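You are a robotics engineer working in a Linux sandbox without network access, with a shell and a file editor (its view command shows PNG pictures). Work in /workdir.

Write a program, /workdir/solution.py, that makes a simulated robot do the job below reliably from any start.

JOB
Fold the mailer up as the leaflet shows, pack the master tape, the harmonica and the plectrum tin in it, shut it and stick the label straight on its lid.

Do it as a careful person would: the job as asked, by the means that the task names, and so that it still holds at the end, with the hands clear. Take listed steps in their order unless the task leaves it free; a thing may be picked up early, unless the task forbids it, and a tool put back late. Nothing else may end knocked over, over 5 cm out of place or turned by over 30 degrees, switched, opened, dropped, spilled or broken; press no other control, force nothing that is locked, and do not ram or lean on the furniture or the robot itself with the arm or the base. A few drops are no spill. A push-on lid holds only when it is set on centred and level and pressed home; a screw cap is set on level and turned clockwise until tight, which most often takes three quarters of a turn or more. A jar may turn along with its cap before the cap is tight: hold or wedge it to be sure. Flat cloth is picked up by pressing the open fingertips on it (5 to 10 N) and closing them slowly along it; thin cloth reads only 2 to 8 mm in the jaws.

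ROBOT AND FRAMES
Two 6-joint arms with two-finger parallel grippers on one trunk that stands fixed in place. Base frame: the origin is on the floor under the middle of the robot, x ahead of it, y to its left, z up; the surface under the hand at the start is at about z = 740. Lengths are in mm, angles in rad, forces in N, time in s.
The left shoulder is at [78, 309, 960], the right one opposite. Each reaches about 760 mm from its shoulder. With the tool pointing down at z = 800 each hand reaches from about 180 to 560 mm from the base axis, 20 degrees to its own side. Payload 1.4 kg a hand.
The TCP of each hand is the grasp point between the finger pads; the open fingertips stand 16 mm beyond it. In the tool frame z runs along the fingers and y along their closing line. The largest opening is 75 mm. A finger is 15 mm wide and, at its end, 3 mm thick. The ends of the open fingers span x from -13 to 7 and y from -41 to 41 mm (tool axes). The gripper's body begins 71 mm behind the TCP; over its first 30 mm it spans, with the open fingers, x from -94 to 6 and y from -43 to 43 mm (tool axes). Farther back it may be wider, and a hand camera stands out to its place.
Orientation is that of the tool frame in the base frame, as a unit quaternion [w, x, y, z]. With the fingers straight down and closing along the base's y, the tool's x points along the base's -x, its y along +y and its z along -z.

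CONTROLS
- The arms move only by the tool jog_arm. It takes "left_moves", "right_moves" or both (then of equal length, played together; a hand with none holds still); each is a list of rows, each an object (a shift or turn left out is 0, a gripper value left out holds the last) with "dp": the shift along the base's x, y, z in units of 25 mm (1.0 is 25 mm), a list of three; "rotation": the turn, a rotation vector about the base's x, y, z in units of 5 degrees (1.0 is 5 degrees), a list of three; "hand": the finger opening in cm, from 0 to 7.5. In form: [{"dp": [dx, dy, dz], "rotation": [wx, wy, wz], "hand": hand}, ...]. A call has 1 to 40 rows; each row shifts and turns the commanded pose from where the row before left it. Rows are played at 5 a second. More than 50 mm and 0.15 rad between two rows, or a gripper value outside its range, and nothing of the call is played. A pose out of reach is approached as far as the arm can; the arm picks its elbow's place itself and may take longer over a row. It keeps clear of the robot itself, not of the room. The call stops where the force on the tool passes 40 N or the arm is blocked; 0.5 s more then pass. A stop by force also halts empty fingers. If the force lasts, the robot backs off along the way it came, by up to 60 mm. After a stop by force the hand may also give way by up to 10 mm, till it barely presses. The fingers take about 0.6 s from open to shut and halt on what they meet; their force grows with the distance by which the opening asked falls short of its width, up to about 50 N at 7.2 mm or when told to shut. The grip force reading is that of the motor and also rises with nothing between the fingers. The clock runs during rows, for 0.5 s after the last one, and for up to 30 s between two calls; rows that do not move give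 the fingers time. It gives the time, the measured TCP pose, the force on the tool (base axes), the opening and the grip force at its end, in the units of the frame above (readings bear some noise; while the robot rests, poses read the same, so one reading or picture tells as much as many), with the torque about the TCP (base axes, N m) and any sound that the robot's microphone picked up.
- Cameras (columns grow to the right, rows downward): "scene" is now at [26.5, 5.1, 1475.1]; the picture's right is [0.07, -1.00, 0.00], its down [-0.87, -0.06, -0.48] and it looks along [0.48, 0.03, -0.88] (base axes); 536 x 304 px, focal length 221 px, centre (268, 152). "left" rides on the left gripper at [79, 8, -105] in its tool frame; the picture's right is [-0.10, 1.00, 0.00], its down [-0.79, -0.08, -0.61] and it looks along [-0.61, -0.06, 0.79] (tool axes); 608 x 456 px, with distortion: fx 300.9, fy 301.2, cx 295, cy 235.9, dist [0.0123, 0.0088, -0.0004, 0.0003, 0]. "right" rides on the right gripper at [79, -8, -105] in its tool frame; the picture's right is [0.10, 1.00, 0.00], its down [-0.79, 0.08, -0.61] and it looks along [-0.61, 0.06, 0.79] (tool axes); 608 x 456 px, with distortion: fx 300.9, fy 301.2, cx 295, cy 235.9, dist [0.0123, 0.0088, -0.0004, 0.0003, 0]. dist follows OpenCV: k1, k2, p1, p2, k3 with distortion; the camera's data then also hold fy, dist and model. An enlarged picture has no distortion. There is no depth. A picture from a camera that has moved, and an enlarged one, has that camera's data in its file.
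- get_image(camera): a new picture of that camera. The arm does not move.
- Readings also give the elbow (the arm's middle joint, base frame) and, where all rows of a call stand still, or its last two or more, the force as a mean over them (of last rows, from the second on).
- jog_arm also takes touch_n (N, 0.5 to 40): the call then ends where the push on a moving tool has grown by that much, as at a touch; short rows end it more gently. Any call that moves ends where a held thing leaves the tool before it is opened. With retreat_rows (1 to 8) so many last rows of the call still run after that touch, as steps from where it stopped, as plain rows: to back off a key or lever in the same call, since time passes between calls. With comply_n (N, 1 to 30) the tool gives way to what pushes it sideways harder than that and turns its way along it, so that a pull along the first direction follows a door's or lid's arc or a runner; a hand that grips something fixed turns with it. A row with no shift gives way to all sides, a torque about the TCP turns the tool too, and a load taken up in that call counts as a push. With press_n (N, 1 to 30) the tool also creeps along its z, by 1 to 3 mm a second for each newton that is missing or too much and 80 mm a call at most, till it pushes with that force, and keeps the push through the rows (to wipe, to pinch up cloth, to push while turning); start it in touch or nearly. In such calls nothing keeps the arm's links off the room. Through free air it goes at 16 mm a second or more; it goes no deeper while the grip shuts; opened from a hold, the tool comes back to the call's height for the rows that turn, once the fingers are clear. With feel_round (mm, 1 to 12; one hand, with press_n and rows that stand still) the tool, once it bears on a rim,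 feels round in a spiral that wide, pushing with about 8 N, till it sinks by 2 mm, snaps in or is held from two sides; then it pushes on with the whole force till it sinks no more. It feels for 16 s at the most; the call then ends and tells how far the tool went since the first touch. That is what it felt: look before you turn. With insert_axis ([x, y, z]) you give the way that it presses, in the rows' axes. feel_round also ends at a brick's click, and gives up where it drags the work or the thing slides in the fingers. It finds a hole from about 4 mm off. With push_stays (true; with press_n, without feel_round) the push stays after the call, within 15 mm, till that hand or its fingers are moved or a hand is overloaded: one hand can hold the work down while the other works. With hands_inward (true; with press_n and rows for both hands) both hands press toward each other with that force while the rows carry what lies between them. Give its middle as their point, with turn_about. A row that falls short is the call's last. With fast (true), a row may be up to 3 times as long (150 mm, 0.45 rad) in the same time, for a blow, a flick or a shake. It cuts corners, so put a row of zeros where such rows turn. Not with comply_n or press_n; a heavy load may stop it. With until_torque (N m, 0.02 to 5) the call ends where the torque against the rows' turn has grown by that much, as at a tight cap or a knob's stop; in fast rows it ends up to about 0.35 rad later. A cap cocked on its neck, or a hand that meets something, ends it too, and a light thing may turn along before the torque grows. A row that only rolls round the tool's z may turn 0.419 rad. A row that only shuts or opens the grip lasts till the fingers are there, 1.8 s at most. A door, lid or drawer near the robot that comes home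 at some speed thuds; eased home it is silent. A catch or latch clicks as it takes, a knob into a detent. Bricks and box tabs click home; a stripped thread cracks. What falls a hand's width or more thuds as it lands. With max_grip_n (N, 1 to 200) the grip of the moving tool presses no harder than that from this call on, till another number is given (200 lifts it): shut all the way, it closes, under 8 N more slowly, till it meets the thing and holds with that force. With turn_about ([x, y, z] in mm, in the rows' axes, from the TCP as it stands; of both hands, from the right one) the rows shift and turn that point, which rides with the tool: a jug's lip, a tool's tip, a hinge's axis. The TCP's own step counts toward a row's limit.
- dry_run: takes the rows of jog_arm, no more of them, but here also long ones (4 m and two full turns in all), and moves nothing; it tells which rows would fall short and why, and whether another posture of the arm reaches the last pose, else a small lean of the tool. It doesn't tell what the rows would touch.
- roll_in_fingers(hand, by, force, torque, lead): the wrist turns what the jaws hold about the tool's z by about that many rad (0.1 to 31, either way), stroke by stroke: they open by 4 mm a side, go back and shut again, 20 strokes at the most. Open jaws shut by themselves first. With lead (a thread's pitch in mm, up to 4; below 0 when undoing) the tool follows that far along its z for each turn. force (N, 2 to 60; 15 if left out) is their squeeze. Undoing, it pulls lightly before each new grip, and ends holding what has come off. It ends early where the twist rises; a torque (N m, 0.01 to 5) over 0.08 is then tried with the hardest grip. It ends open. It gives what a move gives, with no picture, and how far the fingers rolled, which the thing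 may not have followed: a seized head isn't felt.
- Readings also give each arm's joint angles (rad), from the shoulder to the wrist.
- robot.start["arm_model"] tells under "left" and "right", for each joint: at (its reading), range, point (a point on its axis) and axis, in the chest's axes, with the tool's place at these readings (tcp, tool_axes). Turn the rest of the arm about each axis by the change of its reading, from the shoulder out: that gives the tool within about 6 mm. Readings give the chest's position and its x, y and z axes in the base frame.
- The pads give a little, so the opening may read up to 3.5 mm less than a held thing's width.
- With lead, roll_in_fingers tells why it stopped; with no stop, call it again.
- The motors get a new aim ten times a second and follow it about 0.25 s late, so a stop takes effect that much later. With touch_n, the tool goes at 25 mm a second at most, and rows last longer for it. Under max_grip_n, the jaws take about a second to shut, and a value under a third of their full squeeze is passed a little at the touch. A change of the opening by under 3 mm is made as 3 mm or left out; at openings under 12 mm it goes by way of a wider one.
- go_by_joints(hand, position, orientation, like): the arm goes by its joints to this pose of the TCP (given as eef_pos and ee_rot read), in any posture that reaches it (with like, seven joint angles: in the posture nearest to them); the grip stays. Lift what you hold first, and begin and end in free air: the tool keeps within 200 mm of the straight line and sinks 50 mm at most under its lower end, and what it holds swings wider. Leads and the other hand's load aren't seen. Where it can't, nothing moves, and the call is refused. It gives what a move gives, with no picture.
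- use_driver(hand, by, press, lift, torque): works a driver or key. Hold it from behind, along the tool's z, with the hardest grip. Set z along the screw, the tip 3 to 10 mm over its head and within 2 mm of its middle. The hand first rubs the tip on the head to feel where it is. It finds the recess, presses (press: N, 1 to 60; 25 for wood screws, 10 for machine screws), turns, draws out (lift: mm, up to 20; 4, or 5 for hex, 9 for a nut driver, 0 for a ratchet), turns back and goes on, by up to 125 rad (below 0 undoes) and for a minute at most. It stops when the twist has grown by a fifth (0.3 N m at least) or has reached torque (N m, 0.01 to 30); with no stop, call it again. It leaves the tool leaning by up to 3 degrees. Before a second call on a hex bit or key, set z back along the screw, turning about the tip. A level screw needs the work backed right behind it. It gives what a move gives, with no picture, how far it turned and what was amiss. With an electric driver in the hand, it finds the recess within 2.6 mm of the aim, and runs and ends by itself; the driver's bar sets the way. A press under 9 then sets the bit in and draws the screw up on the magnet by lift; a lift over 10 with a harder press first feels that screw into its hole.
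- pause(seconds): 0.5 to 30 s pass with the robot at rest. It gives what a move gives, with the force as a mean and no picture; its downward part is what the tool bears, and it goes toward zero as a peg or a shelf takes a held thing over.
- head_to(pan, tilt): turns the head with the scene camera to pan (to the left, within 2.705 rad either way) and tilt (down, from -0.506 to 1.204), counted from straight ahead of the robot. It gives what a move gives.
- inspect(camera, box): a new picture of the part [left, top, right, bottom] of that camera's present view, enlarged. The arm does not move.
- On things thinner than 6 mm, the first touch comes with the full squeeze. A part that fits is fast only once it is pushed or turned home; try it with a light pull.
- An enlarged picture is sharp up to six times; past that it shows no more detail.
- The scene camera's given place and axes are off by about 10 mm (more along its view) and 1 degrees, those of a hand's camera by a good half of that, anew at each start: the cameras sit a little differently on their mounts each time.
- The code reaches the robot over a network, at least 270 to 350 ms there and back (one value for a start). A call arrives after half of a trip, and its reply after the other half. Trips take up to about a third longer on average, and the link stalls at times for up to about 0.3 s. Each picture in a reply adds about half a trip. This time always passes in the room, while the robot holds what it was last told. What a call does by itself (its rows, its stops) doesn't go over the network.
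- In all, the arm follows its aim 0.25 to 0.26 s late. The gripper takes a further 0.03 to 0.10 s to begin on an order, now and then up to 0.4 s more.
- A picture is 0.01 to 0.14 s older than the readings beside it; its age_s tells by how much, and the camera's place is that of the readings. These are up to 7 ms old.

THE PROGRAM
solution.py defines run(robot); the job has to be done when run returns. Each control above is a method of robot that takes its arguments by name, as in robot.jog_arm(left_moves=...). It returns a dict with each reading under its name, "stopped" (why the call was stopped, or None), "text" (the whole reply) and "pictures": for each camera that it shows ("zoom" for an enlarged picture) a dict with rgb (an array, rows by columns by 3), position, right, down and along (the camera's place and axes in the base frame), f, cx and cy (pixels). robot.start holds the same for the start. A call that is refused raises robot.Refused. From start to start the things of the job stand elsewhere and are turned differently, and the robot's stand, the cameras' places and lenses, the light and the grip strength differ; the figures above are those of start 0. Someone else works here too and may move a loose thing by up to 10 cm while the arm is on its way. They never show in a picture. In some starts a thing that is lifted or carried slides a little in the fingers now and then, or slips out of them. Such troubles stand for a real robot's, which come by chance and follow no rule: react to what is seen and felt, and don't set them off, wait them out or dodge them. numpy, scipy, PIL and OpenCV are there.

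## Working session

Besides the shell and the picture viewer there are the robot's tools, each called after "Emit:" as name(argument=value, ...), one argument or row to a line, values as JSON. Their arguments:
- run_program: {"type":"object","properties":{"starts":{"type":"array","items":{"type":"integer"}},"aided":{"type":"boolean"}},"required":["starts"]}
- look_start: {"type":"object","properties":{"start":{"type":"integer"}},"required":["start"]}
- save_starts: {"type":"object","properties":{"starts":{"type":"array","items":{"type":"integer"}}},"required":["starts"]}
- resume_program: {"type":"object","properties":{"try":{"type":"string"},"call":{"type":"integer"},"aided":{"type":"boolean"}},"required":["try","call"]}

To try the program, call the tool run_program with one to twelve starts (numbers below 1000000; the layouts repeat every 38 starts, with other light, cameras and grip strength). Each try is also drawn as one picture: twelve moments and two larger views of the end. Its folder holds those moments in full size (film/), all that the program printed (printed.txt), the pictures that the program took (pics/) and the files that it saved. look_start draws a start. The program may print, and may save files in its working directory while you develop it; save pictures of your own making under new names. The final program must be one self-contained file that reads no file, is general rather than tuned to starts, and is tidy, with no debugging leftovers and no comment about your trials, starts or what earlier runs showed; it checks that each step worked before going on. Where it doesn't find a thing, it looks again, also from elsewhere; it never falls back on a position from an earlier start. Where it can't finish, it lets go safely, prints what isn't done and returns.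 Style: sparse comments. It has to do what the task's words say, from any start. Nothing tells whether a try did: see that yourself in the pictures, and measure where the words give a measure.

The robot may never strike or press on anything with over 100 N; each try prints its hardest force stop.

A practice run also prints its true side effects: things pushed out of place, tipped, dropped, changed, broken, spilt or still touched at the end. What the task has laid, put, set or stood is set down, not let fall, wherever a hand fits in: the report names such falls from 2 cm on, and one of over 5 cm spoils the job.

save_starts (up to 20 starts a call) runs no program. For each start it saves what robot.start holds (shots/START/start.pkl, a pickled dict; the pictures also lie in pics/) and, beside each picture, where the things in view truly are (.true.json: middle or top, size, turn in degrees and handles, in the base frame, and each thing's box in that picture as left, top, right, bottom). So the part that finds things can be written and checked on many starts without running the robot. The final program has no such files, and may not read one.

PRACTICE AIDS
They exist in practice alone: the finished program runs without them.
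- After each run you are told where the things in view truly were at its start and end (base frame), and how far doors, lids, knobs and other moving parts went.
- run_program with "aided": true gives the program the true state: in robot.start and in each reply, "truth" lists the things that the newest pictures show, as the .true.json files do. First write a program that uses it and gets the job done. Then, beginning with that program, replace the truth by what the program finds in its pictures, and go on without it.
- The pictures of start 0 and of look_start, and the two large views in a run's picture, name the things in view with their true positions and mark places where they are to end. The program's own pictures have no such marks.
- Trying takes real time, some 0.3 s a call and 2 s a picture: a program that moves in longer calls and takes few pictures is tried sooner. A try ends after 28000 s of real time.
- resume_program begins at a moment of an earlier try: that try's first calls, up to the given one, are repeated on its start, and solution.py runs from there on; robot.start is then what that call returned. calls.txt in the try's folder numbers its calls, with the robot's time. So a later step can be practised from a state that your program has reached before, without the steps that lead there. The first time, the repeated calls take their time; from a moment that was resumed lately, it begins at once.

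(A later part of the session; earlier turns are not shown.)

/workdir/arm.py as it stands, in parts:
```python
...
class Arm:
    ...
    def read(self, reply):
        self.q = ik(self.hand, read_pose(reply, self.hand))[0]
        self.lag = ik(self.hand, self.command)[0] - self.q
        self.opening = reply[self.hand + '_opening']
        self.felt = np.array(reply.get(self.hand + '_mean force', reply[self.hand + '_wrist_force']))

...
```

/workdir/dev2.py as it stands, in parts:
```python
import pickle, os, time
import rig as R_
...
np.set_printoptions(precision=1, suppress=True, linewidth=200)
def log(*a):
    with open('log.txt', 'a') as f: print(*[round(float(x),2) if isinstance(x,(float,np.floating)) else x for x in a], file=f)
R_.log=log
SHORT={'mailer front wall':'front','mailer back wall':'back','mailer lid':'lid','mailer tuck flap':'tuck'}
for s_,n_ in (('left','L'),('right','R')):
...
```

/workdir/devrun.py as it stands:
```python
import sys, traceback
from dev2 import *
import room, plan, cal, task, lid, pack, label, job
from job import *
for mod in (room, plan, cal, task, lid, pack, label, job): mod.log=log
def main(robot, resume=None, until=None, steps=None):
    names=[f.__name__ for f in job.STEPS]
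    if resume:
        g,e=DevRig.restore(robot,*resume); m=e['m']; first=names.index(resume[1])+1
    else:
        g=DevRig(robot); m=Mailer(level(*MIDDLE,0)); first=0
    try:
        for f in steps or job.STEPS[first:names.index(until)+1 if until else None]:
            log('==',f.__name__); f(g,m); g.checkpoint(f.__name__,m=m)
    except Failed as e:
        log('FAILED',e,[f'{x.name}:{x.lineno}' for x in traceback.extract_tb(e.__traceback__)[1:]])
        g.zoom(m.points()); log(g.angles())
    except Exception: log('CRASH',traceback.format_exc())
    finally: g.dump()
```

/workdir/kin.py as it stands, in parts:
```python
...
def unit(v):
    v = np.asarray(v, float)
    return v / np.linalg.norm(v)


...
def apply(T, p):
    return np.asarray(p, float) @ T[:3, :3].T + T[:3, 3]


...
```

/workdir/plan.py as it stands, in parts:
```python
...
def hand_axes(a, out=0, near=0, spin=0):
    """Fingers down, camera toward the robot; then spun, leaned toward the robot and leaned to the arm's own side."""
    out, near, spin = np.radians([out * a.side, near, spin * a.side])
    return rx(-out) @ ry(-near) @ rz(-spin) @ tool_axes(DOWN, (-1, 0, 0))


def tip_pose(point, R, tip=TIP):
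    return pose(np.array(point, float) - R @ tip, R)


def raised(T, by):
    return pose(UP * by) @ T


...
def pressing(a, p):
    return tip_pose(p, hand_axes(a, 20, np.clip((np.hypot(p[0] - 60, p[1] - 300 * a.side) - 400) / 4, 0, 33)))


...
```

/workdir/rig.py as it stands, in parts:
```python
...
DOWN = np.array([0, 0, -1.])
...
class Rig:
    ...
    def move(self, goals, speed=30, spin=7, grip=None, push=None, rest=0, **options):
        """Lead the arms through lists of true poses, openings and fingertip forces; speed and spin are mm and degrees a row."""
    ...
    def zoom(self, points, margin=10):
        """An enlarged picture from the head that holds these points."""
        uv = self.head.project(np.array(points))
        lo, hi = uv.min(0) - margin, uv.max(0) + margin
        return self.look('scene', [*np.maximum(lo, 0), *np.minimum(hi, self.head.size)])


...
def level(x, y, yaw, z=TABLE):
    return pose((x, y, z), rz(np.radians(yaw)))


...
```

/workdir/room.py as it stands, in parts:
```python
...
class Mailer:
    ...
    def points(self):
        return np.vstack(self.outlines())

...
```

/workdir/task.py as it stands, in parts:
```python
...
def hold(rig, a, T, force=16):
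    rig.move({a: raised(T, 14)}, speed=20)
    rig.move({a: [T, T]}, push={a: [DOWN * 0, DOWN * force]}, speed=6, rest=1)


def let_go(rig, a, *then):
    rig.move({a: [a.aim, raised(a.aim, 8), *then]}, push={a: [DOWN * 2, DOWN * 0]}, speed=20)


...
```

Emit:
run_program(
  starts=[0,2,5,12,20,26],
  aided=true,
)

```text
start 0: the program ran to its end; ended at 305 s after 140 calls; force stops 0; side effects: none; picture: runs/064_start0/film.png
truly, at the start (base frame, mm): mailer middle [412.0, 32.0, 741.0], turned -125.0 degrees; master tape middle [385.0, -328.0, 752.0], turned -75.0 degrees; mailer inside top [415.0, 30.0, 743.0], turned -125.0 degrees; harmonica middle [478.0, -308.0, 753.0], turned -82.0 degrees; plectrum tin middle [563.0, -289.0, 752.0], turned -72.0 degrees; label middle [466.0, 350.0, 815.0], turned -84.0 degrees; label feeder middle [504.0, 354.0, 777.0], turned -84.0 degrees; mailer left front ear middle [398.0, 171.0, 741.0], turned to -0.0 degrees (shut 90.0, open 0.0); purple post tray middle [470.0, -309.0, 746.0], turned -78.0 degrees; mailer left inner wall middle [524.0, 194.0, 741.0], turned to 0.0 degrees (shut 90.0, open 0.0); mailer left wall top middle [502.0, 162.0, 741.0], turned to 0.0 degrees (shut 90.0, open 0.0); mailer front wall middle [337.0, 85.0, 741.0], turned to 0.0 degrees (shut 90.0, open 0.0); mailer left outer wall middle [480.0, 130.0, 741.0], turned to -0.0 degrees (shut 90.0, open 0.0); mailer right inner wall middle [300.0, -129.0, 741.0], turned to 0.0 degrees (shut 90.0, open 0.0)
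truly, at the end (base frame, mm): mailer middle [354.0, 173.0, 742.0], turned -160.0 degrees; master tape middle [385.0, -328.0, 752.0], turned -75.0 degrees; mailer inside top [356.0, 169.0, 743.0], turned -160.0 degrees; harmonica middle [478.0, -308.0, 753.0], turned -82.0 degrees; plectrum tin middle [563.0, -289.0, 752.0], turned -72.0 degrees; label middle [466.0, 350.0, 815.0], turned -84.0 degrees; mailer front wall middle [323.0, 259.0, 742.0], turned to 0.6 degrees (shut 90.0, open 0.0); mailer right front ear middle [225.0, 223.0, 742.0], turned to 0.1 degrees (shut 90.0, open 0.0); mailer left front ear middle [422.0, 294.0, 742.0], turned to 0.0 degrees (shut 90.0, open 0.0); label feeder middle [504.0, 354.0, 777.0], turned -84.0 degrees; purple post tray middle [470.0, -309.0, 746.0], turned -78.0 degrees; mailer tuck flap middle [383.0, 92.0, 952.0], turned to -0.1 degrees (shut 90.0, open 0.0); mailer lid middle [380.0, 103.0, 866.0], turned to 1.3 degrees (shut 90.0, open 0.0); mailer right lid wing middle [287.0, 69.0, 866.0], turned to 0.2 degrees (shut 90.0, open 0.0); mailer right outer wall middle [242.0, 133.0, 742.0], turned to -0.0 degrees (shut 90.0, open 0.0); mailer left lid wing middle [472.0, 136.0, 866.0], turned to 0.2 degrees (shut 90.0, open 0.0)
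truly, parts that move: mailer left front ear turns from 90 (shut) to 0 (open) degrees: -0 at the start, -0 to 0.1 on the way, 0 at the end; mailer left inner wall turns from 90 (shut) to 0 (open) degrees: 0 at the start, 0 to 0 on the way, -0 at the end; mailer left wall top turns from 90 (shut) to 0 (open) degrees: 0 at the start, 0 to 0.8 on the way, 0.2 at the end; mailer front wall turns from 90 (shut) to 0 (open) degrees: 0 at the start, 0 to 0.6 on the way, 0.6 at the end; mailer left outer wall turns from 90 (shut) to 0 (open) degrees: -0 at the start, -0.1 to -0 on the way, 0 at the end; mailer right inner wall turns from 90 (shut) to 0 (open) degrees: 0 at the start, 0 to 0 on the way, -0 at the end; mailer right wall top turns from 90 (shut) to 0 (open) degrees: 0 at the start, -0.1 to 0 on the way, -0.1 at the end; mailer right back ear turns from 90 (shut) to 0 (open) degrees: 0 at the start, -10.4 to 0.2 on the way, -0.9 at the end

start 2: the program ran to its end; ended at 311 s after 133 calls; force stops 0; side effects: none; picture: runs/064_start2/film.png
truly, at the start (base frame, mm): mailer middle [410.0, 28.0, 741.0], turned -125.0 degrees; master tape middle [493.0, -308.0, 752.0], turned 83.0 degrees; mailer inside top [414.0, 26.0, 743.0], turned -125.0 degrees; harmonica middle [398.0, -292.0, 753.0], turned 76.0 degrees; plectrum tin middle [313.0, -277.0, 752.0], turned 86.0 degrees; label middle [425.0, 464.0, 815.0], turned -97.0 degrees; mailer front wall middle [335.0, 81.0, 741.0], turned to 0.0 degrees (shut 90.0, open 0.0); mailer left front ear middle [397.0, 167.0, 741.0], turned to -0.0 degrees (shut 90.0, open 0.0); mailer right front ear middle [276.0, -6.0, 741.0], turned to -0.0 degrees (shut 90.0, open 0.0); mailer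 right inner wall middle [298.0, -132.0, 741.0], turned to 0.0 degrees (shut 90.0, open 0.0); purple post tray middle [406.0, -293.0, 746.0], turned 80.0 degrees; mailer right wall top middle [320.0, -101.0, 741.0], turned to 0.0 degrees (shut 90.0, open 0.0); mailer left outer wall middle [479.0, 126.0, 741.0], turned to -0.0 degrees (shut 90.0, open 0.0); mailer right outer wall middle [342.0, -69.0, 741.0], turned to -0.0 degrees (shut 90.0, open 0.0); mailer right back ear middle [424.0, -110.0, 741.0], turned to 0.0 degrees (shut 90.0, open 0.0); mailer left wall top middle [501.0, 158.0, 741.0], turned to 0.0 degrees (shut 90.0, open 0.0)
truly, at the end (base frame, mm): mailer middle [397.0, 131.0, 742.0], turned -169.0 degrees; master tape middle [493.0, -308.0, 752.0], turned 83.0 degrees; mailer inside top [398.0, 127.0, 743.0], turned -169.0 degrees; harmonica middle [398.0, -292.0, 753.0], turned 76.0 degrees; label middle [425.0, 464.0, 815.0], turned -97.0 degrees; mailer front wall middle [380.0, 221.0, 742.0], turned to -0.1 degrees (shut 90.0, open 0.0); mailer left front ear middle [484.0, 240.0, 742.0], turned to 1.3 degrees (shut 90.0, open 0.0); mailer left lid wing middle [508.0, 76.0, 866.0], turned to 1.4 degrees (shut 90.0, open 0.0); mailer left inner wall middle [590.0, 168.0, 743.0], turned to 0.1 degrees (shut 90.0, open 0.0); mailer left wall top middle [552.0, 161.0, 742.0], turned to 1.2 degrees (shut 90.0, open 0.0); mailer left back ear middle [512.0, 90.0, 775.0], turned to -1.2 degrees (shut 90.0, open 0.0); mailer left outer wall middle [514.0, 154.0, 742.0], turned to 0.4 degrees (shut 90.0, open 0.0); mailer right front ear middle [277.0, 201.0, 742.0], turned to 0.1 degrees (shut 90.0, open 0.0); mailer back wall middle [409.0,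 70.0, 777.0], turned to 80.8 degrees (shut 90.0, open 0.0); leaflet middle [774.0, 48.0, 873.0], turned -76.0 degrees; mailer right outer wall middle [280.0, 109.0, 742.0], turned to 0.4 degrees (shut 90.0, open 0.0)
truly, parts that move: mailer front wall turns from 90 (shut) to 0 (open) degrees: 0 at the start, -0.1 to 0.3 on the way, -0.1 at the end; mailer left front ear turns from 90 (shut) to 0 (open) degrees: -0 at the start, -0.1 to 2.5 on the way, 1.3 at the end; mailer right front ear turns from 90 (shut) to 0 (open) degrees: -0 at the start, -0 to 0.1 on the way, 0.1 at the end; mailer right inner wall turns from 90 (shut) to 0 (open) degrees: 0 at the start, 0 to 0 on the way, 0 at the end; mailer right wall top turns from 90 (shut) to 0 (open) degrees: 0 at the start, 0 to 0 on the way, -0 at the end; mailer left outer wall turns from 90 (shut) to 0 (open) degrees: -0 at the start, -0.1 to 2.6 on the way, 0.4 at the end; mailer right outer wall turns from 90 (shut) to 0 (open) degrees: -0 at the start, -0 to 0.4 on the way, 0.4 at the end; mailer right back ear turns from 90 (shut) to 0 (open) degrees: 0 at the start, -10.9 to 0.1 on the way, -0.9 at the end

start 5: the program ran to its end; ended at 143 s after 63 calls; force stops 0; side effects: none; picture: runs/064_start5/film.png
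truly, at the start (base frame, mm): mailer middle [508.0, -2.0, 741.0], turned 41.0 degrees; master tape middle [489.0, -476.0, 752.0], turned -19.0 degrees; mailer inside top [506.0, 1.0, 743.0], turned 41.0 degrees; harmonica middle [525.0, -387.0, 753.0], turned -26.0 degrees; plectrum tin middle [558.0, -307.0, 752.0], turned -16.0 degrees; label middle [523.0, 390.0, 815.0], turned -116.0 degrees; mailer left lid wing middle [315.0, 72.0, 741.0], turned to 0.0 degrees (shut 90.0, open 0.0); mailer left back ear middle [369.0, -2.0, 741.0], turned to 0.0 degrees (shut 90.0, open 0.0); mailer lid middle [389.0, 136.0, 741.0], turned to -0.0 degrees (shut 90.0, open 0.0); mailer tuck flap middle [332.0, 202.0, 741.0], turned to -0.0 degrees (shut 90.0, open 0.0); mailer back wall middle [448.0, 68.0, 741.0], turned to -0.0 degrees (shut 90.0, open 0.0); mailer left wall top middle [389.0, -105.0, 741.0], turned to 0.0 degrees (shut 90.0, open 0.0); mailer left outer wall middle [418.0, -80.0, 741.0], turned to -0.0 degrees (shut 90.0, open 0.0); mailer left inner wall middle [360.0, -130.0, 741.0], turned to 0.0 degrees (shut 90.0, open 0.0); mailer right lid wing middle [464.0, 200.0, 741.0], turned to 0.0 degrees (shut 90.0, open 0.0); mailer right back ear middle [529.0, 135.0, 741.0], turned to 0.0 degrees (shut 90.0, open 0.0)
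truly, at the end (base frame, mm): mailer middle [509.0, 9.0, 742.0], turned 60.0 degrees; master tape middle [489.0, -476.0, 752.0], turned -19.0 degrees; mailer inside top [505.0, 11.0, 743.0], turned 60.0 degrees; harmonica middle [525.0, -387.0, 753.0], turned -26.0 degrees; plectrum tin middle [558.0, -307.0, 752.0], turned -16.0 degrees; label middle [523.0, 390.0, 815.0], turned -116.0 degrees; mailer right lid wing middle [400.0, 185.0, 742.0], turned to -0.0 degrees (shut 90.0, open 0.0); mailer left inner wall middle [411.0, -161.0, 742.0], turned to 0.0 degrees (shut 90.0, open 0.0); mailer right back ear middle [482.0, 145.0, 742.0], turned to 0.0 degrees (shut 90.0, open 0.0); mailer left wall top middle [430.0, -128.0, 742.0], turned to -0.1 degrees (shut 90.0, open 0.0); mailer left outer wall middle [449.0, -94.0, 742.0], turned to 0.0 degrees (shut 90.0, open 0.0); mailer left front ear middle [535.0, -128.0, 742.0], turned to 0.0 degrees (shut 90.0, open 0.0); mailer lid middle [350.0, 100.0, 742.0], turned to -0.0 degrees (shut 90.0, open 0.0); mailer back wall middle [429.0, 55.0, 742.0], turned to -0.0 degrees (shut 90.0, open 0.0); mailer right outer wall middle [568.0, 112.0, 742.0], turned to -0.0 degrees (shut 90.0, open 0.0); mailer right wall top middle [587.0, 146.0, 742.0], turned to 0.2 degrees (shut 90.0, open 0.0)
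truly, parts that move: mailer left lid wing turns from 90 (shut) to 0 (open) degrees: 0 at the start, 0 to 0 on the way, 0 at the end; mailer left back ear turns from 90 (shut) to 0 (open) degrees: 0 at the start, 0 to 0 on the way, 0 at the end; mailer lid turns from 90 (shut) to 0 (open) degrees: -0 at the start, -0 to -0 on the way, -0 at the end; mailer tuck flap turns from 90 (shut) to 0 (open) degrees: -0 at the start, -0 to -0 on the way, -0 at the end; mailer back wall turns from 90 (shut) to 0 (open) degrees: -0 at the start, -0 to -0 on the way, -0 at the end; mailer left wall top turns from 90 (shut) to 0 (open) degrees: 0 at the start, -0.1 to 0 on the way, -0.1 at the end; mailer left outer wall turns from 90 (shut) to 0 (open) degrees: -0 at the start, -0 to -0 on the way, 0 at the end; mailer left inner wall turns from 90 (shut) to 0 (open) degrees: 0 at the start, 0 to 0.1 on the way, 0 at the end

start 12: the program ran to its end; ended at 126 s after 58 calls; force stops 0; side effects: none; picture: runs/064_start12/film.png
truly, at the start (base frame, mm): mailer middle [462.0, 104.0, 741.0], turned -113.0 degrees; master tape middle [720.0, -288.0, 752.0], turned 102.0 degrees; mailer inside top [465.0, 103.0, 743.0], turned -113.0 degrees; harmonica middle [625.0, -304.0, 753.0], turned 95.0 degrees; plectrum tin middle [539.0, -318.0, 752.0], turned 105.0 degrees; label middle [593.0, 406.0, 815.0], turned -55.0 degrees; mailer right front ear middle [338.0, 42.0, 741.0], turned to -0.0 degrees (shut 90.0, open 0.0); mailer front wall middle [377.0, 139.0, 741.0], turned to 0.0 degrees (shut 90.0, open 0.0); mailer right outer wall middle [416.0, -6.0, 741.0], turned to -0.0 degrees (shut 90.0, open 0.0); mailer right wall top middle [401.0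, -42.0, 741.0], turned to 0.0 degrees (shut 90.0, open 0.0); mailer left front ear middle [418.0, 236.0, 741.0], turned to -0.0 degrees (shut 90.0, open 0.0); mailer right inner wall middle [386.0, -77.0, 741.0], turned to 0.0 degrees (shut 90.0, open 0.0); mailer right back ear middle [505.0, -28.0, 741.0], turned to 0.0 degrees (shut 90.0, open 0.0); mailer left outer wall middle [507.0, 214.0, 741.0], turned to -0.0 degrees (shut 90.0, open 0.0); mailer back wall middle [547.0, 69.0, 741.0], turned to -0.0 degrees (shut 90.0, open 0.0); mailer left wall top middle [522.0, 250.0, 741.0], turned to 0.0 degrees (shut 90.0, open 0.0)
truly, at the end (base frame, mm): mailer middle [462.0, 104.0, 741.0], turned -113.0 degrees; master tape middle [720.0, -288.0, 752.0], turned 102.0 degrees; mailer inside top [465.0, 103.0, 743.0], turned -113.0 degrees; harmonica middle [625.0, -304.0, 753.0], turned 95.0 degrees; plectrum tin middle [539.0, -318.0, 752.0], turned 105.0 degrees; label middle [593.0, 406.0, 815.0], turned -55.0 degrees; mailer left front ear middle [418.0, 236.0, 741.0], turned to -0.0 degrees (shut 90.0, open 0.0); mailer front wall middle [377.0, 139.0, 741.0], turned to 0.0 degrees (shut 90.0, open 0.0); mailer left inner wall middle [537.0, 285.0, 741.0], turned to 0.0 degrees (shut 90.0, open 0.0); mailer left wall top middle [522.0, 250.0, 741.0], turned to 0.0 degrees (shut 90.0, open 0.0); mailer left outer wall middle [507.0, 214.0, 741.0], turned to -0.0 degrees (shut 90.0, open 0.0); label feeder middle [624.0, 427.0, 777.0], turned -55.0 degrees
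truly, parts that move: mailer right front ear turns from 90 (shut) to 0 (open) degrees: -0 at the start, -0 to -0 on the way, -0 at the end; mailer front wall turns from 90 (shut) to 0 (open) degrees: 0 at the start, 0 to 0 on the way, 0 at the end; mailer right outer wall turns from 90 (shut) to 0 (open) degrees: -0 at the start, -0 to -0 on the way, -0 at the end; mailer right wall top turns from 90 (shut) to 0 (open) degrees: 0 at the start, 0 to 0 on the way, 0 at the end; mailer left front ear turns from 90 (shut) to 0 (open) degrees: -0 at the start, -0 to -0 on the way, -0 at the end; mailer right inner wall turns from 90 (shut) to 0 (open) degrees: 0 at the start, 0 to 0 on the way, 0 at the end; mailer right back ear turns from 90 (shut) to 0 (open) degrees: 0 at the start, 0 to 0 on the way, 0 at the end; mailer left outer wall turns from 90 (shut) to 0 (open) degrees: -0 at the start, -0 to -0 on the way, -0 at the end

start 20: the program ran to its end; ended at 108 s after 48 calls; force stops 0; side effects: none; picture: runs/064_start20/film.png
truly, at the start (base frame, mm): mailer middle [549.0, 92.0, 741.0], turned 124.0 degrees; master tape middle [594.0, -345.0, 752.0], turned 123.0 degrees; mailer inside top [546.0, 89.0, 743.0], turned 124.0 degrees; harmonica middle [511.0, -394.0, 753.0], turned 116.0 degrees; plectrum tin middle [436.0, -438.0, 752.0], turned 126.0 degrees; label middle [537.0, 346.0, 815.0], turned -80.0 degrees; mailer right inner wall middle [439.0, 254.0, 741.0], turned to 0.0 degrees (shut 90.0, open 0.0); purple post tray middle [518.0, -390.0, 746.0], turned 120.0 degrees; mailer right wall top middle [461.0, 223.0, 741.0], turned to 0.0 degrees (shut 90.0, open 0.0); label feeder middle [574.0, 353.0, 777.0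], turned -80.0 degrees; mailer right outer wall middle [483.0, 190.0, 741.0], turned to -0.0 degrees (shut 90.0, open 0.0); mailer right back ear middle [415.0, 128.0, 741.0], turned to 0.0 degrees (shut 90.0, open 0.0); mailer right front ear middle [565.0, 230.0, 741.0], turned to -0.0 degrees (shut 90.0, open 0.0); mailer right lid wing middle [343.0, 72.0, 741.0], turned to 0.0 degrees (shut 90.0, open 0.0)
truly, at the end (base frame, mm): mailer middle [549.0, 92.0, 741.0], turned 124.0 degrees; master tape middle [594.0, -345.0, 752.0], turned 123.0 degrees; mailer inside top [546.0, 89.0, 743.0], turned 124.0 degrees; harmonica middle [511.0, -394.0, 753.0], turned 116.0 degrees; plectrum tin middle [436.0, -438.0, 752.0], turned 126.0 degrees; label middle [537.0, 346.0, 815.0], turned -80.0 degrees; mailer right inner wall middle [439.0, 254.0, 741.0], turned to 0.0 degrees (shut 90.0, open 0.0); purple post tray middle [518.0, -390.0, 746.0], turned 120.0 degrees; mailer right wall top middle [461.0, 223.0, 741.0], turned to 0.0 degrees (shut 90.0, open 0.0); label feeder middle [574.0, 353.0, 777.0], turned -80.0 degrees; mailer right outer wall middle [483.0, 190.0, 741.0], turned to -0.0 degrees (shut 90.0, open 0.0); mailer right back ear middle [415.0, 128.0, 741.0], turned to 0.0 degrees (shut 90.0, open 0.0); mailer right lid wing middle [343.0, 72.0, 741.0], turned to 0.0 degrees (shut 90.0, open 0.0); mailer right front ear middle [565.0, 230.0, 741.0], turned to -0.0 degrees (shut 90.0, open 0.0)
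truly, parts that move: mailer right inner wall turns from 90 (shut) to 0 (open) degrees: 0 at the start, 0 to 0 on the way, 0 at the end; mailer right wall top turns from 90 (shut) to 0 (open) degrees: 0 at the start, 0 to 0 on the way, 0 at the end; mailer right outer wall turns from 90 (shut) to 0 (open) degrees: -0 at the start, -0 to -0 on the way, -0 at the end; mailer right back ear turns from 90 (shut) to 0 (open) degrees: 0 at the start, 0 to 0 on the way, 0 at the end; mailer right front ear turns from 90 (shut) to 0 (open) degrees: -0 at the start, -0 to -0 on the way, -0 at the end; mailer right lid wing turns from 90 (shut) to 0 (open) degrees: 0 at the start, 0 to 0 on the way, 0 at the end; mailer back wall turns from 90 (shut) to 0 (open) degrees: -0 at the start, -0 to -0 on the way, -0 at the end; mailer lid turns from 90 (shut) to 0 (open) degrees: -0 at the start, -0 to -0 on the way, -0 at the end

start 26: the program ran to its end; ended at 122 s after 58 calls; force stops 0; side effects: none; picture: runs/064_start26/film.png
truly, at the start (base frame, mm): mailer middle [449.0, 102.0, 741.0], turned -87.0 degrees; master tape middle [437.0, -327.0, 752.0], turned -77.0 degrees; mailer inside top [453.0, 102.0, 743.0], turned -87.0 degrees; harmonica middle [531.0, -309.0, 753.0], turned -84.0 degrees; label middle [536.0, 427.0, 815.0], turned -93.0 degrees; mailer right front ear middle [364.0, -8.0, 741.0], turned to -0.0 degrees (shut 90.0, open 0.0); mailer right inner wall middle [460.0, -94.0, 741.0], turned to 0.0 degrees (shut 90.0, open 0.0); mailer right wall top middle [458.0, -55.0, 741.0], turned to 0.0 degrees (shut 90.0, open 0.0); mailer right outer wall middle [456.0, -17.0, 741.0], turned to -0.0 degrees (shut 90.0,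 open 0.0); mailer front wall middle [358.0, 97.0, 741.0], turned to 0.0 degrees (shut 90.0, open 0.0); mailer left inner wall middle [439.0, 298.0, 741.0], turned to 0.0 degrees (shut 90.0, open 0.0); mailer right back ear middle [545.0, 2.0, 741.0], turned to 0.0 degrees (shut 90.0, open 0.0); mailer left wall top middle [441.0, 260.0, 741.0], turned to 0.0 degrees (shut 90.0, open 0.0); purple post tray middle [523.0, -311.0, 746.0], turned -80.0 degrees; mailer left front ear middle [354.0, 202.0, 741.0], turned to -0.0 degrees (shut 90.0, open 0.0); label feeder middle [574.0, 425.0, 777.0], turned -93.0 degrees
truly, at the end (base frame, mm): mailer middle [449.0, 102.0, 741.0], turned -87.0 degrees; master tape middle [437.0, -327.0, 752.0], turned -77.0 degrees; mailer inside top [453.0, 102.0, 743.0], turned -87.0 degrees; harmonica middle [531.0, -309.0, 753.0], turned -84.0 degrees; plectrum tin middle [617.0, -293.0, 752.0], turned -74.0 degrees; label middle [536.0, 427.0, 815.0], turned -93.0 degrees; mailer left inner wall middle [439.0, 298.0, 741.0], turned to 0.0 degrees (shut 90.0, open 0.0); mailer left front ear middle [354.0, 202.0, 741.0], turned to -0.0 degrees (shut 90.0, open 0.0); mailer left wall top middle [441.0, 260.0, 741.0], turned to 0.0 degrees (shut 90.0, open 0.0); mailer left outer wall middle [443.0, 221.0, 741.0], turned to -0.0 degrees (shut 90.0, open 0.0); purple post tray middle [523.0, -311.0, 746.0], turned -80.0 degrees; label feeder middle [574.0, 425.0, 777.0], turned -93.0 degrees; mailer front wall middle [358.0, 97.0, 741.0], turned to 0.0 degrees (shut 90.0, open 0.0); mailer left back ear middle [534.0, 212.0, 741.0], turned to 0.0 degrees (shut 90.0, open 0.0)
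truly, parts that move: mailer right front ear turns from 90 (shut) to 0 (open) degrees: -0 at the start, -0 to -0 on the way, -0 at the end; mailer right inner wall turns from 90 (shut) to 0 (open) degrees: 0 at the start, 0 to 0 on the way, 0 at the end; mailer right wall top turns from 90 (shut) to 0 (open) degrees: 0 at the start, 0 to 0 on the way, 0 at the end; mailer right outer wall turns from 90 (shut) to 0 (open) degrees: -0 at the start, -0 to -0 on the way, -0 at the end; mailer front wall turns from 90 (shut) to 0 (open) degrees: 0 at the start, 0 to 0 on the way, 0 at the end; mailer left inner wall turns from 90 (shut) to 0 (open) degrees: 0 at the start, 0 to 0 on the way, 0 at the end; mailer right back ear turns from 90 (shut) to 0 (open) degrees: 0 at the start, 0 to 0 on the way, 0 at the end; mailer left wall top turns from 90 (shut) to 0 (open) degrees: 0 at the start, 0 to 0 on the way, 0 at the end
```

```bash
cd /workdir; cat > ends.sh <<'E'
#!/bin/bash
# ends.sh RUN N: last N log lines of each start
for d in runs/${1}*; do echo "#### $d"; grep -v '^travel' $d/log.txt | grep -v '^sight' | tail -${2:-4} | cut -c1-${3:-230}; done
E
chmod +x ends.sh; ./ends.sh 064 7
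```

```text
#### runs/064_start0
place (408, 51, 179) [408.  11.] 179.0 room 25
spots 5 5 [  45 -108    2] [-210   33    2] 50.48 127.02 138.33
locate [361.6 118.3] -176.4 {} moved [-1.2 -9.5  3. ] sd [1.5 1.1 0.3] 203 408
locate [433.2 112.8] 165.69 {} moved [1.9 1.6 1.1] sd [2.  1.9 0.7] 51 472
locate [433.9 152.2] 167.56 {} moved [-3.6  0.8 -1. ] sd [2.  2.  0.6] 64 845
FAILED the mailer could not be made out ['front_wall:53', 'bring:144', 'locate:133']
front=0.6 wingL=0.2 lid=1.3 wingR=0.2
#### runs/064_start12
   truth [462.0, 104.0, 741.0] -113.0 
locate [466.1 106.5] -111.97 {} moved [0. 0. 0.] sd [1.8 1.6 0.2] 405 406
   truth [462.0, 104.0, 741.0] -113.0 
locate [466.1 106.5] -111.97 {} moved [-0.  0. -0.] sd [1.8 1.6 0.2] 406 407
   truth [462.0, 104.0, 741.0] -113.0 
FAILED the right hand could not see the blank well enough ['look_round:40']

#### runs/064_start2
spots 4 4 [ -45 -108    2] [-160   38    2] 130.98 79.6 121.57
locate [394.8 128.9] -169.04 {} moved [-0.8  0.3  0. ] sd [1.5 1.1 0.2] 290 462
   truth [397.0, 131.0, 744.0] -169.0 back=77.1 front=0.3 bearL=-1.0 fearL=1.2 wingL=-1.4 outerL=1.9 lid=1.0
STOPPED 132 stopped in row 6 (right hand): the arm was blocked (hand on something outside); the commanded pose is now the measured one
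  TEXT 132 the right wrist leant on something, up to 5 N
FAILED stopped in row 6 (right hand): the arm was blocked (hand on something outside); the commanded pose is now the measured one ['front_wall:53', 'bring:145', 'drag:169', 'move:56', 'play:28', 'play:93']
back=80.8 bearL=-1.2 fearL=1.3 wingL=1.4 outerL=0.4 topL=1.2
#### runs/064_start20
   truth [549.0, 92.0, 741.0] 124.0 
locate [542.9 103.6] 123.88 {} moved [-0.  -0.1 -0. ] sd [1.8 1.7 0.2] 405 408
   truth [549.0, 92.0, 741.0] 124.0 
locate [542.9 103.6] 123.88 {} moved [ 0.  0. -0.] sd [1.8 1.7 0.2] 400 406
   truth [549.0, 92.0, 741.0] 124.0 
FAILED the right hand could not see the blank well enough ['look_round:40']

#### runs/064_start26
   truth [449.0, 102.0, 741.0] -87.0 
locate [450.  109.2] -86.68 {} moved [ 0.  0. -0.] sd [1.8 1.6 0.2] 396 407
   truth [449.0, 102.0, 741.0] -87.0 
locate [450.  109.2] -86.68 {} moved [-0.  0.  0.] sd [1.8 1.6 0.2] 395 407
   truth [449.0, 102.0, 741.0] -87.0 
FAILED the right hand could not see the blank well enough ['look_round:40']

#### runs/064_start5
place (408, 51, 179) [408.  51.] 179.0 room 22.84
spots 7 17 [160  38   2] [-210  -33    2] 139.56 19.04 293.89
locate [508.4 -22.4] 40.4 {} moved [ 0.1 -0.5 -0. ] sd [1.  1.  0.1] 738 746
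   truth [508.0, -2.0, 741.0] 41.0 
STOPPED 62 stopped in row 4 (right hand): the arm was blocked (hand on something outside); the commanded pose is now the measured one
FAILED stopped in row 4 (right hand): the arm was blocked (hand on something outside); the commanded pose is now the measured one ['back_wall:44', 'bring:145', 'drag:172', 'move:56', 'play:28', 'play:93']
topR=0.2
```

```bash
cd /workdir && grep -v ^travel runs/064_start12/log.txt | head -24 | cut -c1-150; echo; grep -v -e ^travel -e ^sight runs/064_start0/log.txt | cut -c1-150; echo;  grep -v -e ^travel -e ^sight runs/064_start2/log.txt | tail -22| cut -c1-150; tail -3 runs/064_start5/calls.txt | cut -c1-300
```

```text
== look_round
head [ 14.9 -14.4   0.   -0.3   1.7  11.1  -0.9   0.3  -0.2] 474 478
table [ 340. -560.] [1130.  680.] leaflet 9000.0
find tray [ 639.4 -296.3  748. ] 99.94 0.67 0.99 [None, None]
find label [592.  406.3 815. ] 125.04 0.89 0.99 [[593.0, 406.0, 815.0], -55.0]
fingers left [-9.6 -3.5  9.6  0.  -0.1 -3.6] 24 46
sight left [-16.6   6.4   6.5  -1.7   2.4   1.4] 284 298
sight left [-4.4 -0.5 -1.8  0.5  2.4  0.5] 213 233
sight left [-5.  -2.2  2.  -0.4  0.4  0.7] 188 190
sight left [-2.5 -1.1 -0.1 -0.  -0.1 -0.3] 195 201
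sight left [-1.5  0.9 -0.6  0.5  0.2  0.1] 201 214
sight left [-4.5  0.1  0.7 -0.5  0.1 -0.3] 183 187
sight left [-0.9  0.4  0.1  0.2  0.2 -0. ] 174 177
sight left [ 1.1 -1.1  0.8  0.   0.2  0.2] 217 218
sight left [-0.2 -0.4  0.5 -0.1 -0.1  0.1] 223 223
locate [466.1 106.5] -111.97 {} moved [ 0.1 -0.  -0. ] sd [1.8 1.6 0.2] 405 406
   truth [462.0, 104.0, 741.0] -113.0 
fingers right [ 2.1 -3.6 -5.2  0.7  0.1 -0. ] 41 46
sight right [-0.4  7.7  5.  -1.2 -2.  -2.8] 130 133
sight right [ 1.4  0.8  0.9  0.5 -0.  -0.3] 254 257
sight right [-1.  -1.5 -0.   0.2 -0.5 -0.2] 202 204
locate [466.1 106.5] -111.97 {} moved [ 0. -0. -0.] sd [1.8 1.6 0.2] 406 407
   truth [462.0, 104.0, 741.0] -113.0 
sight right [-1.6  1.  -0.9  0.1 -0.1  0.3] 142 146

== look_round
head [-2.8  5.6  2.7 -0.   0.6  1.5  0.5  0.  -0. ] 444 448
table [ 240. -900.] [1030.  630.] leaflet 770.0
find tray [ 474.8 -317.8  748. ] 101.83 0.7 0.98 [None, None]
find label [476.6 338.7 815. ] 95.19 0.84 1.0 [[466.0, 350.0, 815.0], -84.0]
fingers left [ 1.2  2.7  6.9  3.5 -0.   0. ] 33 46
locate [421.3  23.7] -125.31 {} moved [-0.   0.2 -0. ] sd [1.8 1.6 0.2] 406 409
   truth [412.0, 32.0, 741.0] -125.0 
fingers right [ 1.5  1.  -4.9  0.5  0.1 -0.1] 39 46
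locate [421.2  23.7] -125.31 {} moved [ 0.  -0.1  0. ] sd [1.8 1.6 0.2] 406 408
   truth [412.0, 32.0, 741.0] -125.0 
CHECKPOINT look_round call 53 t 99.3
== back_wall
under 0.0 0.0 
sweep (63, 200, 5, 72, 15, 1) 
sweep (141, 60, 5, 42, 15, 10) 
sweep (40, 140, 5, 55, 15, 0) 
under 0.0 0.0 
sweep (63, 200, 5, 72, 15, 1) 
sweep (141, 60, 5, 42, 15, 10) 
sweep (40, 140, 5, 55, 15, 0) 
under 0.0 0.0 
sweep (63, 200, 5, 72, 15, 1) 
sweep (141, 60, 5, 42, 15, 10) 
sweep (40, 140, 5, 55, 15, 0) 
under 0.0 0.0 
sweep (63, 200, 5, 72, 15, 1) 
sweep (141, 60, 5, 42, 15, 10) 
sweep (40, 140, 5, 55, 15, 0) 
under 0.0 0.0 
sweep (63, 200, 5, 72, 15, 1) 
sweep (141, 60, 5, 42, 15, 10) 
sweep (40, 140, 5, 55, 15, 0) 
under 0.0 0.0 
sweep (63, 200, 5, 72, 15, 1) 
sweep (141, 60, 5, 42, 15, 10) 
sweep (40, 140, 5, 55, 15, 0) 
place (408, 51, 179) [363. 111.] 179.0 room 25
spots 7 8 [-160  -38    2] [ 42 280   2] 17.53 19.5 337.26
locate [421.6  23.4] -125.45 {} moved [ 0.   0.5 -0.1] sd [1.  1.  0.1] 680 687
   truth [412.0, 32.0, 741.0] -125.0 
locate [373.8 101.5] -171.2 {} moved [-4.4  2.2  2.8] sd [2.8 2.4 0.6] 62 953
locate [391.9  59.6] -156.53 {} moved [-3.  -0.  -2.5] sd [1.3 1.2 0.2] 878 918
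   truth [382.0, 67.0, 742.0] -156.0 
spots 4 4 [  45 -108    2] [-42 280   2] 22.27 149.93 321.26
locate [392.6  58.3] -156.57 {} moved [-0.1  1.5 -0. ] sd [1.1 1.  0.1] 691 733
   truth [382.0, 67.0, 742.0] -156.0 
locate [363.4 102.4] -176.38 {} moved [-0.6  8.6  4.6] sd [1.3 1.1 0.2] 835 968
   truth [353.0, 110.0, 742.0] -176.0 wingR=0.2
spots 2 2 [  45 -108    2] [-42 280   2] 22.27 149.93 381.73
locate [364.7 102.2] -176.44 {} moved [-1.3  0.2 -0.1] sd [1.1 1.  0.2] 718 778
   truth [353.0, 110.0, 742.0] -176.0 wingL=0.2 wingR=0.2
locate [361.1 108.5] -179.38 {} moved [1.9 2.5 1.6] sd [1.3 1.1 0.2] 836 975
   truth [351.0, 116.0, 742.0] -179.0 wingR=0.2
under -4.29 -21.48 bearR=0.2 wingR=0.2 tuck=0.2
under -4.11 2.93 back=1.5 lid=2.7 bearR=0.2
sweep (63, 200, 5, 72, 15, 1) back=55.0 wingL=0.2 lid=11.9 bearR=0.2 wingR=0.2 tuck=3.5
sweep (141, 60, 5, 42, 15, 10) back=140.1 bearL=-10.4 wingL=0.2 lid=-9.1 bearR=-10.4 wingR=0.2
sweep (40, 140, 5, 55, 15, 0) back=80.9 bearL=-0.9 wingL=0.2 bearR=-0.9 wingR=0.2 tuck=-1.3
locate [360.5 108.8] -179.4 {'back': 83, 'lid': -3} moved [ 0.6 -0.3 -0. ] sd [1.4 1.3 0.2 1.1 1.6] 638 812
   truth [351.0, 117.0, 741.0] -179.0 bearR=-0.9 wingR=0.2 tuck=-1.3
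CHECKPOINT back_wall call 124 t 271.6
== front_wall
rocked 
held 
sweep (141, 56, -22, 55, 0, 10) 
sweep (60, 130, -22, 25, 0, 0) 
rocked 
held 
sweep (141, 56, -22, 55, 0, 10) 
sweep (60, 130, -22, 25, 0, 0) 
rocked 
rocked 
rocked 
held 
rocked 
held 
sweep (141, 56, -22, 55, 0, 10) 
sweep (60, 130, -22, 25, 0, 0) 
rocked 
held 
sweep (141, 56, -22, 55, 0, 10) 
sweep (60, 130, -22, 25, 0, 0) 
place (408, 51, 179) [408.  11.] 179.0 room 25
spots 5 5 [  45 -108    2] [-210   33    2] 50.48 127.02 138.33
locate [361.6 118.3] -176.4 {} moved [-1.2 -9.5  3. ] sd [1.5 1.1 0.3] 203 408
locate [433.2 112.8] 165.69 {} moved [1.9 1.6 1.1] sd [2.  1.9 0.7] 51 472
locate [433.9 152.2] 167.56 {} moved [-3.6  0.8 -1. ] sd [2.  2.  0.6] 64 845
FAILED the mailer could not be made out ['front_wall:53', 'bring:144', 'locate:133']
front=0.6 wingL=0.2 lid=1.3 wingR=0.2

locate [409.9 128.2] -179.14 {'back': 84, 'lid': -3} moved [-0.2  0.2 -0. ] sd [1.4 1.4 0.2 1.1 1.6] 702 779
   truth [413.0, 131.0, 741.0] -179.0 lid=0.2 bearR=-0.9 tuck=-1.2
CHECKPOINT back_wall call 106 t 239.6
== front_wall
rocked 
held 
sweep (141, 56, -22, 55, 0, 10) 
sweep (60, 130, -22, 25, 0, 0) 
place (408, 51, 179) [408.  51.] 179.0 room 25
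spots 4 4 [112 -90   2] [-160   38    2] 63.15 102.85 123.88
locate [403.  135.8] 178.85 {} moved [ 6.7 -7.7 -2. ] sd [1.5 1.4 0.2] 277 425
   truth [404.0, 139.0, 742.0] 178.0 bearL=-0.9 wingL=-0.7
locate [410.3  72.8] 173.45 {} moved [ -1.9 -21.9  -5.6] sd [2.  2.5 0.6] 63 742
locate [394.  129.1] -169.08 {} moved [-6.   1.8 11.9] sd [1.4 1.4 0.2] 660 776
   truth [397.0, 132.0, 741.0] -169.0 front=0.3 lid=1.3 bearR=-0.9 tuck=-0.2
spots 4 4 [ -45 -108    2] [-160   38    2] 130.98 79.6 121.57
locate [394.8 128.9] -169.04 {} moved [-0.8  0.3  0. ] sd [1.5 1.1 0.2] 290 462
   truth [397.0, 131.0, 744.0] -169.0 back=77.1 front=0.3 bearL=-1.0 fearL=1.2 wingL=-1.4 outerL=1.9 lid=1.0
STOPPED 132 stopped in row 6 (right hand): the arm was blocked (hand on something outside); the commanded pose is now the measured one
  TEXT 132 the right wrist leant on something, up to 5 N
FAILED stopped in row 6 (right hand): the arm was blocked (hand on something outside); the commanded pose is now the measured one ['front_wall:53', 'b
back=80.8 bearL=-1.2 fearL=1.3 wingL=1.4 outerL=0.4 topL=1.2
61 140.6 s jog_arm
62 142.2 s jog_arm
63 142.7 s inspect
```

```bash
cd /workdir && sed -n 169,174p plan.py | cut -c1-120; cat > rr.py <<'E'
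import sys,pickle,glob
from dev2 import *
d=sorted(glob.glob(f'runs/{sys.argv[1]}*'))[-1]; rec=pickle.load(open(d+'/rec.pkl','rb')); a,b=int(sys.argv[2]),int(sys.argv[3]); hs=sys.argv[4] if len(sys.argv)>4 else 'lr'
for r in rec:
    if a<=r['n']<=b:
        print(r['n'],round(r['t']),*[f"| {h} tip{apply(x['at'],TIP).round().astype(int)} e{(apply(x['at'],TIP)-apply(x['aim'],TIP)).round().astype(int)} lag{np.degrees(x['lag']).round(1)} F{x['felt'].round().astype(int)} p{x['push'].round().astype(int)}" for h,x in zip('lr',r['arms']) if h in hs])
E
python3 rr.py 064_start5 58 62; python3 rr.py 064_start0 58 66; python3 - <<'E'
import pickle
print(pickle.load(open('/workdir/runs/064_start5/rec.pkl','rb'))[-1]['reply']['text'][:900])
E
```

```text
    rig.move({a: [p[0]] * 2 for a, p in poses.items()}, push={a: [DOWN * 0, DOWN * force] for a in rig.arms}, speed=6, r
    rig.move(poses, push={a: force * (DOWN + mu * np.array(ways[a])) for a in rig.arms}, speed=9, rest=2)
    m.T = path[-1]
    rig.move({a: [raised(p[-1], z) for z in (0, 6, 70)] for a, p in poses.items()}, push={a: [DOWN * 2, DOWN * 0] for a 
59 132 | l tip[602 110 754] e[-4  0 -2] lag[-0.3  1.4  0.4 -1.5 -0.3 -0.1] F[0 0 1] p[0 0 0] | r tip[ 368 -184  757] e[-1 -1  1] lag[ 0.4  1.1  0.8 -1.3 -0.7  0.6] F[ 0 -1  1] p[0 0 0]
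60 134 | l tip[604 112 740] e[-2  1 -2] lag[-0.3  3.7  1.6  3.7  1.3 -0.8] F[0 0 8] p[ 0  0 -7] | r tip[ 371 -185  741] e[ 1 -1 -1] lag[ 0.4  2.2  1.2 -1.6  2.6  0.2] F[ 1 -1  7] p[ 0  0 -7]
61 141 | l tip[456 182 738] e[14 10 -4] lag[ 1.2  3.2  1.   7.  -0.9 -0.8] F[3 2 6] p[-3  0 -7] | r tip[ 462 -211  737] e[-99 -26  -5] lag[  2.3   5.4  -0.1 -25.9   2.7   1.8] F[-11 -11  30] p[ 3  2 -7]
62 142 | l tip[440 177 738] e[0 0 0] lag[0. 0. 0. 0. 0. 0.] F[-1  1  2] p[0 0 0] | r tip[ 459 -212  738] e[0 0 0] lag[0. 0. 0. 0. 0. 0.] F[-1 -1  4] p[0 0 0]
59 116 | l tip[480 174 756] e[-3 -2  0] lag[-0.4  1.4  0.1 -0.8  0.2 -0.3] F[1 0 1] p[0 0 0] | r tip[ 622 -173  752] e[-3  0 -4] lag[ 0.1  0.9  1.1 -1.9  0.6  0.3] F[1 1 1] p[0 0 0]
60 118 | l tip[484 176 744] e[1 0 2] lag[-0.4  3.4  1.3  0.6  2.8 -1.2] F[ 1 -1  9] p[ 0  0 -7] | r tip[ 625 -175  743] e[ 0 -1  1] lag[-0.3  3.7  2.5  3.   1.1 -0.5] F[-1  0  8] p[ 0  0 -7]
61 126 | l tip[522 157 747] e[-2  0  5] lag[ 1.4  1.8  0.7  1.  -0.1  0.5] F[1 4 8] p[ 1 -3 -7] | r tip[ 381 -192  741] e[ 24 -12  -1] lag[ 1.7  1.3  2.3  6.1 -1.3  0.8] F[ 7 -3  6] p[-3  1 -7]
62 128 | l tip[526 158 814] e[2 0 2] lag[-0.3 -1.6 -0.8  0.8 -0.6 -0.6] F[ 0  0 -2] p[0 0 0] | r tip[ 357 -179  809] e[ 1  1 -3] lag[ 0.2 -1.6 -1.2  1.4 -0.6  0.5] F[-1 -1 -1] p[0 0 0]
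63 132 | l tip[270 270 930] e[0 0 0] lag[-0.7 -0.5  0.6  0.7  0.3 -1.3] F[ 2 -1  1] p[0 0 0] | r tip[ 357 -178  811] e[ 1  1 -1] lag[ 0.2 -1.6 -0.9  1.  -0.5  0.5] F[-1 -1 -1] p[0 0 0]
64 135 | l tip[269 270 930] e[-1  0  0] lag[-0.7 -0.6  0.6  0.6  0.3 -1.2] F[ 1 -2  1] p[0 0 0] | r tip[ 270 -272  932] e[ 0 -2  2] lag[-0.2 -0.6  1.   0.1  0.4 -0.4] F[1 1 1] p[0 0 0]
time: 142.2
left_eef_pos: [437.6, 199.3, 756.5]
left_ee_rot: [-0.026, -0.038, 0.986, -0.162]
left_wrist_force: [-0.7, 1.2, 1.8]
left_ft_torque: [-0.02, -0.05, 0.06]
left_opening: 0.0
left_grip_force: 36.5
left_joint angles: [0.103, 0.88, 0.0, 1.536, 0.733, 1.241, 0.18]
left_elbow: [282.2, 277.0, 1128.0]
right_eef_pos: [459.7, -194.5, 755.8]
right_ee_rot: [0.039, 0.088, 0.987, 0.128]
right_wrist_force: [-1.2, -1.4, 3.9]
right_ft_torque: [-0.01, 0.0, 0.0]
right_opening: 0.0
right_grip_force: 39.6
right_joint angles: [0.131, 0.829, 0.0, 1.6, 0.576, 1.337, 0.325]
right_elbow: [273.1, -271.9, 1138.2]
left joints allow a turn about the tool's z of: [2.269, -1.92]
right joints allow a turn about the tool's z of: [1.745, -2.443]
chest position: [-0.3, 0.0, 960.0]
chest axes: [[1.0, 0.0001, 0.0001], [-0.0001, 1.0, 0.0], [-0.0001, 0.0, 1.0]]
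head pan, tilt: [-0.002, 0.998]
stops so far: 1
stopped 
```

```bash
cd /workdir && python3 - <<'E'
s=open('dev2.py').read()
s=s.replace("def log(*a):\n","def log(*a):\n    f=sys._getframe(1)\n    if type(f.f_locals.get('rig')).__name__=='Rehearsal': return\n",1).replace("import pickle, os, time","import pickle, os, time, sys")
open('dev2.py','w').write(s)
E
cat > solution.py <<'E'
import sys
sys.path.insert(0,'/workdir')
from devrun import *
def exp(g,m):
    L,R=g.arms
    def where():
        g.move({},push={R:R.push}); t=g.truth['mailer']; return apply(level(*t['centre'][:2],t['yaw']),(0,55,2))
    g.zoom(m.points()); c=apply(m.T,(0,55,2)); way=-1
    go(g,m,R,raised(pressing(R,c),60),0)
    for force,speed,out,near,spin,o in ((7,9,20,0,0,0),(7,9,20,0,0,0),(7,25,20,0,0,0),(7,25,20,0,0,0),(3,9,20,0,0,0),(3,9,20,0,0,0),(13,9,20,0,0,0),(13,9,20,0,0,0),
                                  (7,9,0,0,0,0),(7,9,0,0,0,0),(7,9,0,20,0,0),(7,9,0,20,0,0),(7,9,0,0,0,20),(7,9,0,0,0,20),(7,9,20,0,90,0),(7,9,20,0,90,0),(7,9,45,0,0,0),(7,9,45,0,0,0)):
        p0=where(); p=p0+(9,-8,0); d=np.array([0,60.*way,0]); Rm=hand_axes(R,out,near,spin)
        g.move({R:tip_pose(p+(0,0,20),Rm)},grip={R:o},rest=1); hold(g,R,tip_pose(p,Rm),force); a=apply(R.at,TIP); p0=where()
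        g.move({R:[tip_pose(p+d*k,Rm) for k in(.1,1)]},push={R:force*(DOWN+.5*unit(d))},speed=speed,rest=2); b=apply(R.at,TIP); F=R.felt; p1=where()
        log(force,speed,out,near,spin,o,'finger',b-a,'card',p1-p0,'share',(p1-p0)[1]/(b-a)[1],'F',F,g.truth['mailer']['yaw'])
        let_go(g,R,raised(R.aim,20)); way=-way
def run(robot): main(robot,('064_start0','look_round'),steps=[exp])
E
```

```text
(no output)
```

Emit:
resume_program(
  try="064_start0",
  call=53,
  aided=true,
)

```text
start 0: the program ran to its end; ended at 338 s after 147 calls; force stops 0; side effects: none; picture: runs/065_start0/film.png
truly, at the start (base frame, mm): mailer middle [412.0, 32.0, 741.0], turned -125.0 degrees; master tape middle [385.0, -328.0, 752.0], turned -75.0 degrees; mailer inside top [415.0, 30.0, 743.0], turned -125.0 degrees; harmonica middle [478.0, -308.0, 753.0], turned -82.0 degrees; plectrum tin middle [563.0, -289.0, 752.0], turned -72.0 degrees; label middle [466.0, 350.0, 815.0], turned -84.0 degrees; label feeder middle [504.0, 354.0, 777.0], turned -84.0 degrees; mailer left front ear middle [398.0, 171.0, 741.0], turned to -0.0 degrees (shut 90.0, open 0.0); purple post tray middle [470.0, -309.0, 746.0], turned -78.0 degrees; mailer left inner wall middle [524.0, 194.0, 741.0], turned to 0.0 degrees (shut 90.0, open 0.0); mailer left wall top middle [502.0, 162.0, 741.0], turned to 0.0 degrees (shut 90.0, open 0.0); mailer front wall middle [337.0, 85.0, 741.0], turned to 0.0 degrees (shut 90.0, open 0.0); mailer left outer wall middle [480.0, 130.0, 741.0], turned to -0.0 degrees (shut 90.0, open 0.0); mailer right inner wall middle [300.0, -129.0, 741.0], turned to 0.0 degrees (shut 90.0, open 0.0)
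truly, at the end (base frame, mm): mailer middle [420.0, 65.0, 742.0], turned -125.0 degrees; master tape middle [385.0, -329.0, 752.0], turned -75.0 degrees; mailer inside top [423.0, 63.0, 743.0], turned -125.0 degrees; harmonica middle [478.0, -309.0, 753.0], turned -82.0 degrees; plectrum tin middle [564.0, -290.0, 752.0], turned -72.0 degrees; label middle [466.0, 350.0, 815.0], turned -84.0 degrees; mailer back wall middle [496.0, 13.0, 742.0], turned to 0.0 degrees (shut 90.0, open 0.0); mailer right back ear middle [435.0, -73.0, 742.0], turned to 0.4 degrees (shut 90.0, open 0.0); mailer left back ear middle [554.0, 100.0, 742.0], turned to 0.2 degrees (shut 90.0, open 0.0); mailer lid middle [570.0, -38.0, 742.0], turned to -0.0 degrees (shut 90.0, open 0.0); mailer right outer wall middle [352.0, -33.0, 742.0], turned to -0.0 degrees (shut 90.0, open 0.0); mailer left outer wall middle [488.0, 163.0, 742.0], turned to 0.0 degrees (shut 90.0, open 0.0); mailer right lid wing middle [514.0, -119.0, 742.0], turned to 0.4 degrees (shut 90.0, open 0.0); mailer front wall middle [345.0, 117.0, 742.0], turned to 0.1 degrees (shut 90.0, open 0.0); mailer left lid wing middle [626.0, 43.0, 742.0], turned to 0.0 degrees (shut 90.0, open 0.0); mailer right wall top middle [330.0, -64.0, 741.0], turned to 0.0 degrees (shut 90.0, open 0.0)
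truly, parts that move: mailer left front ear turns from 90 (shut) to 0 (open) degrees: -0 at the start, -0 to -0 on the way, 0 at the end; mailer left inner wall turns from 90 (shut) to 0 (open) degrees: 0 at the start, 0 to 0 on the way, 0 at the end; mailer left wall top turns from 90 (shut) to 0 (open) degrees: 0 at the start, 0 to 0 on the way, -0 at the end; mailer front wall turns from 90 (shut) to 0 (open) degrees: 0 at the start, 0 to 0.1 on the way, 0.1 at the end; mailer left outer wall turns from 90 (shut) to 0 (open) degrees: -0 at the start, -0 to 0.2 on the way, 0 at the end; mailer right inner wall turns from 90 (shut) to 0 (open) degrees: 0 at the start, 0 to 0 on the way, 0 at the end; mailer right wall top turns from 90 (shut) to 0 (open) degrees: 0 at the start, 0 to 0 on the way, 0 at the end; mailer right back ear turns from 90 (shut) to 0 (open) degrees: 0 at the start, 0 to 0.4 on the way, 0.4 at the end
```

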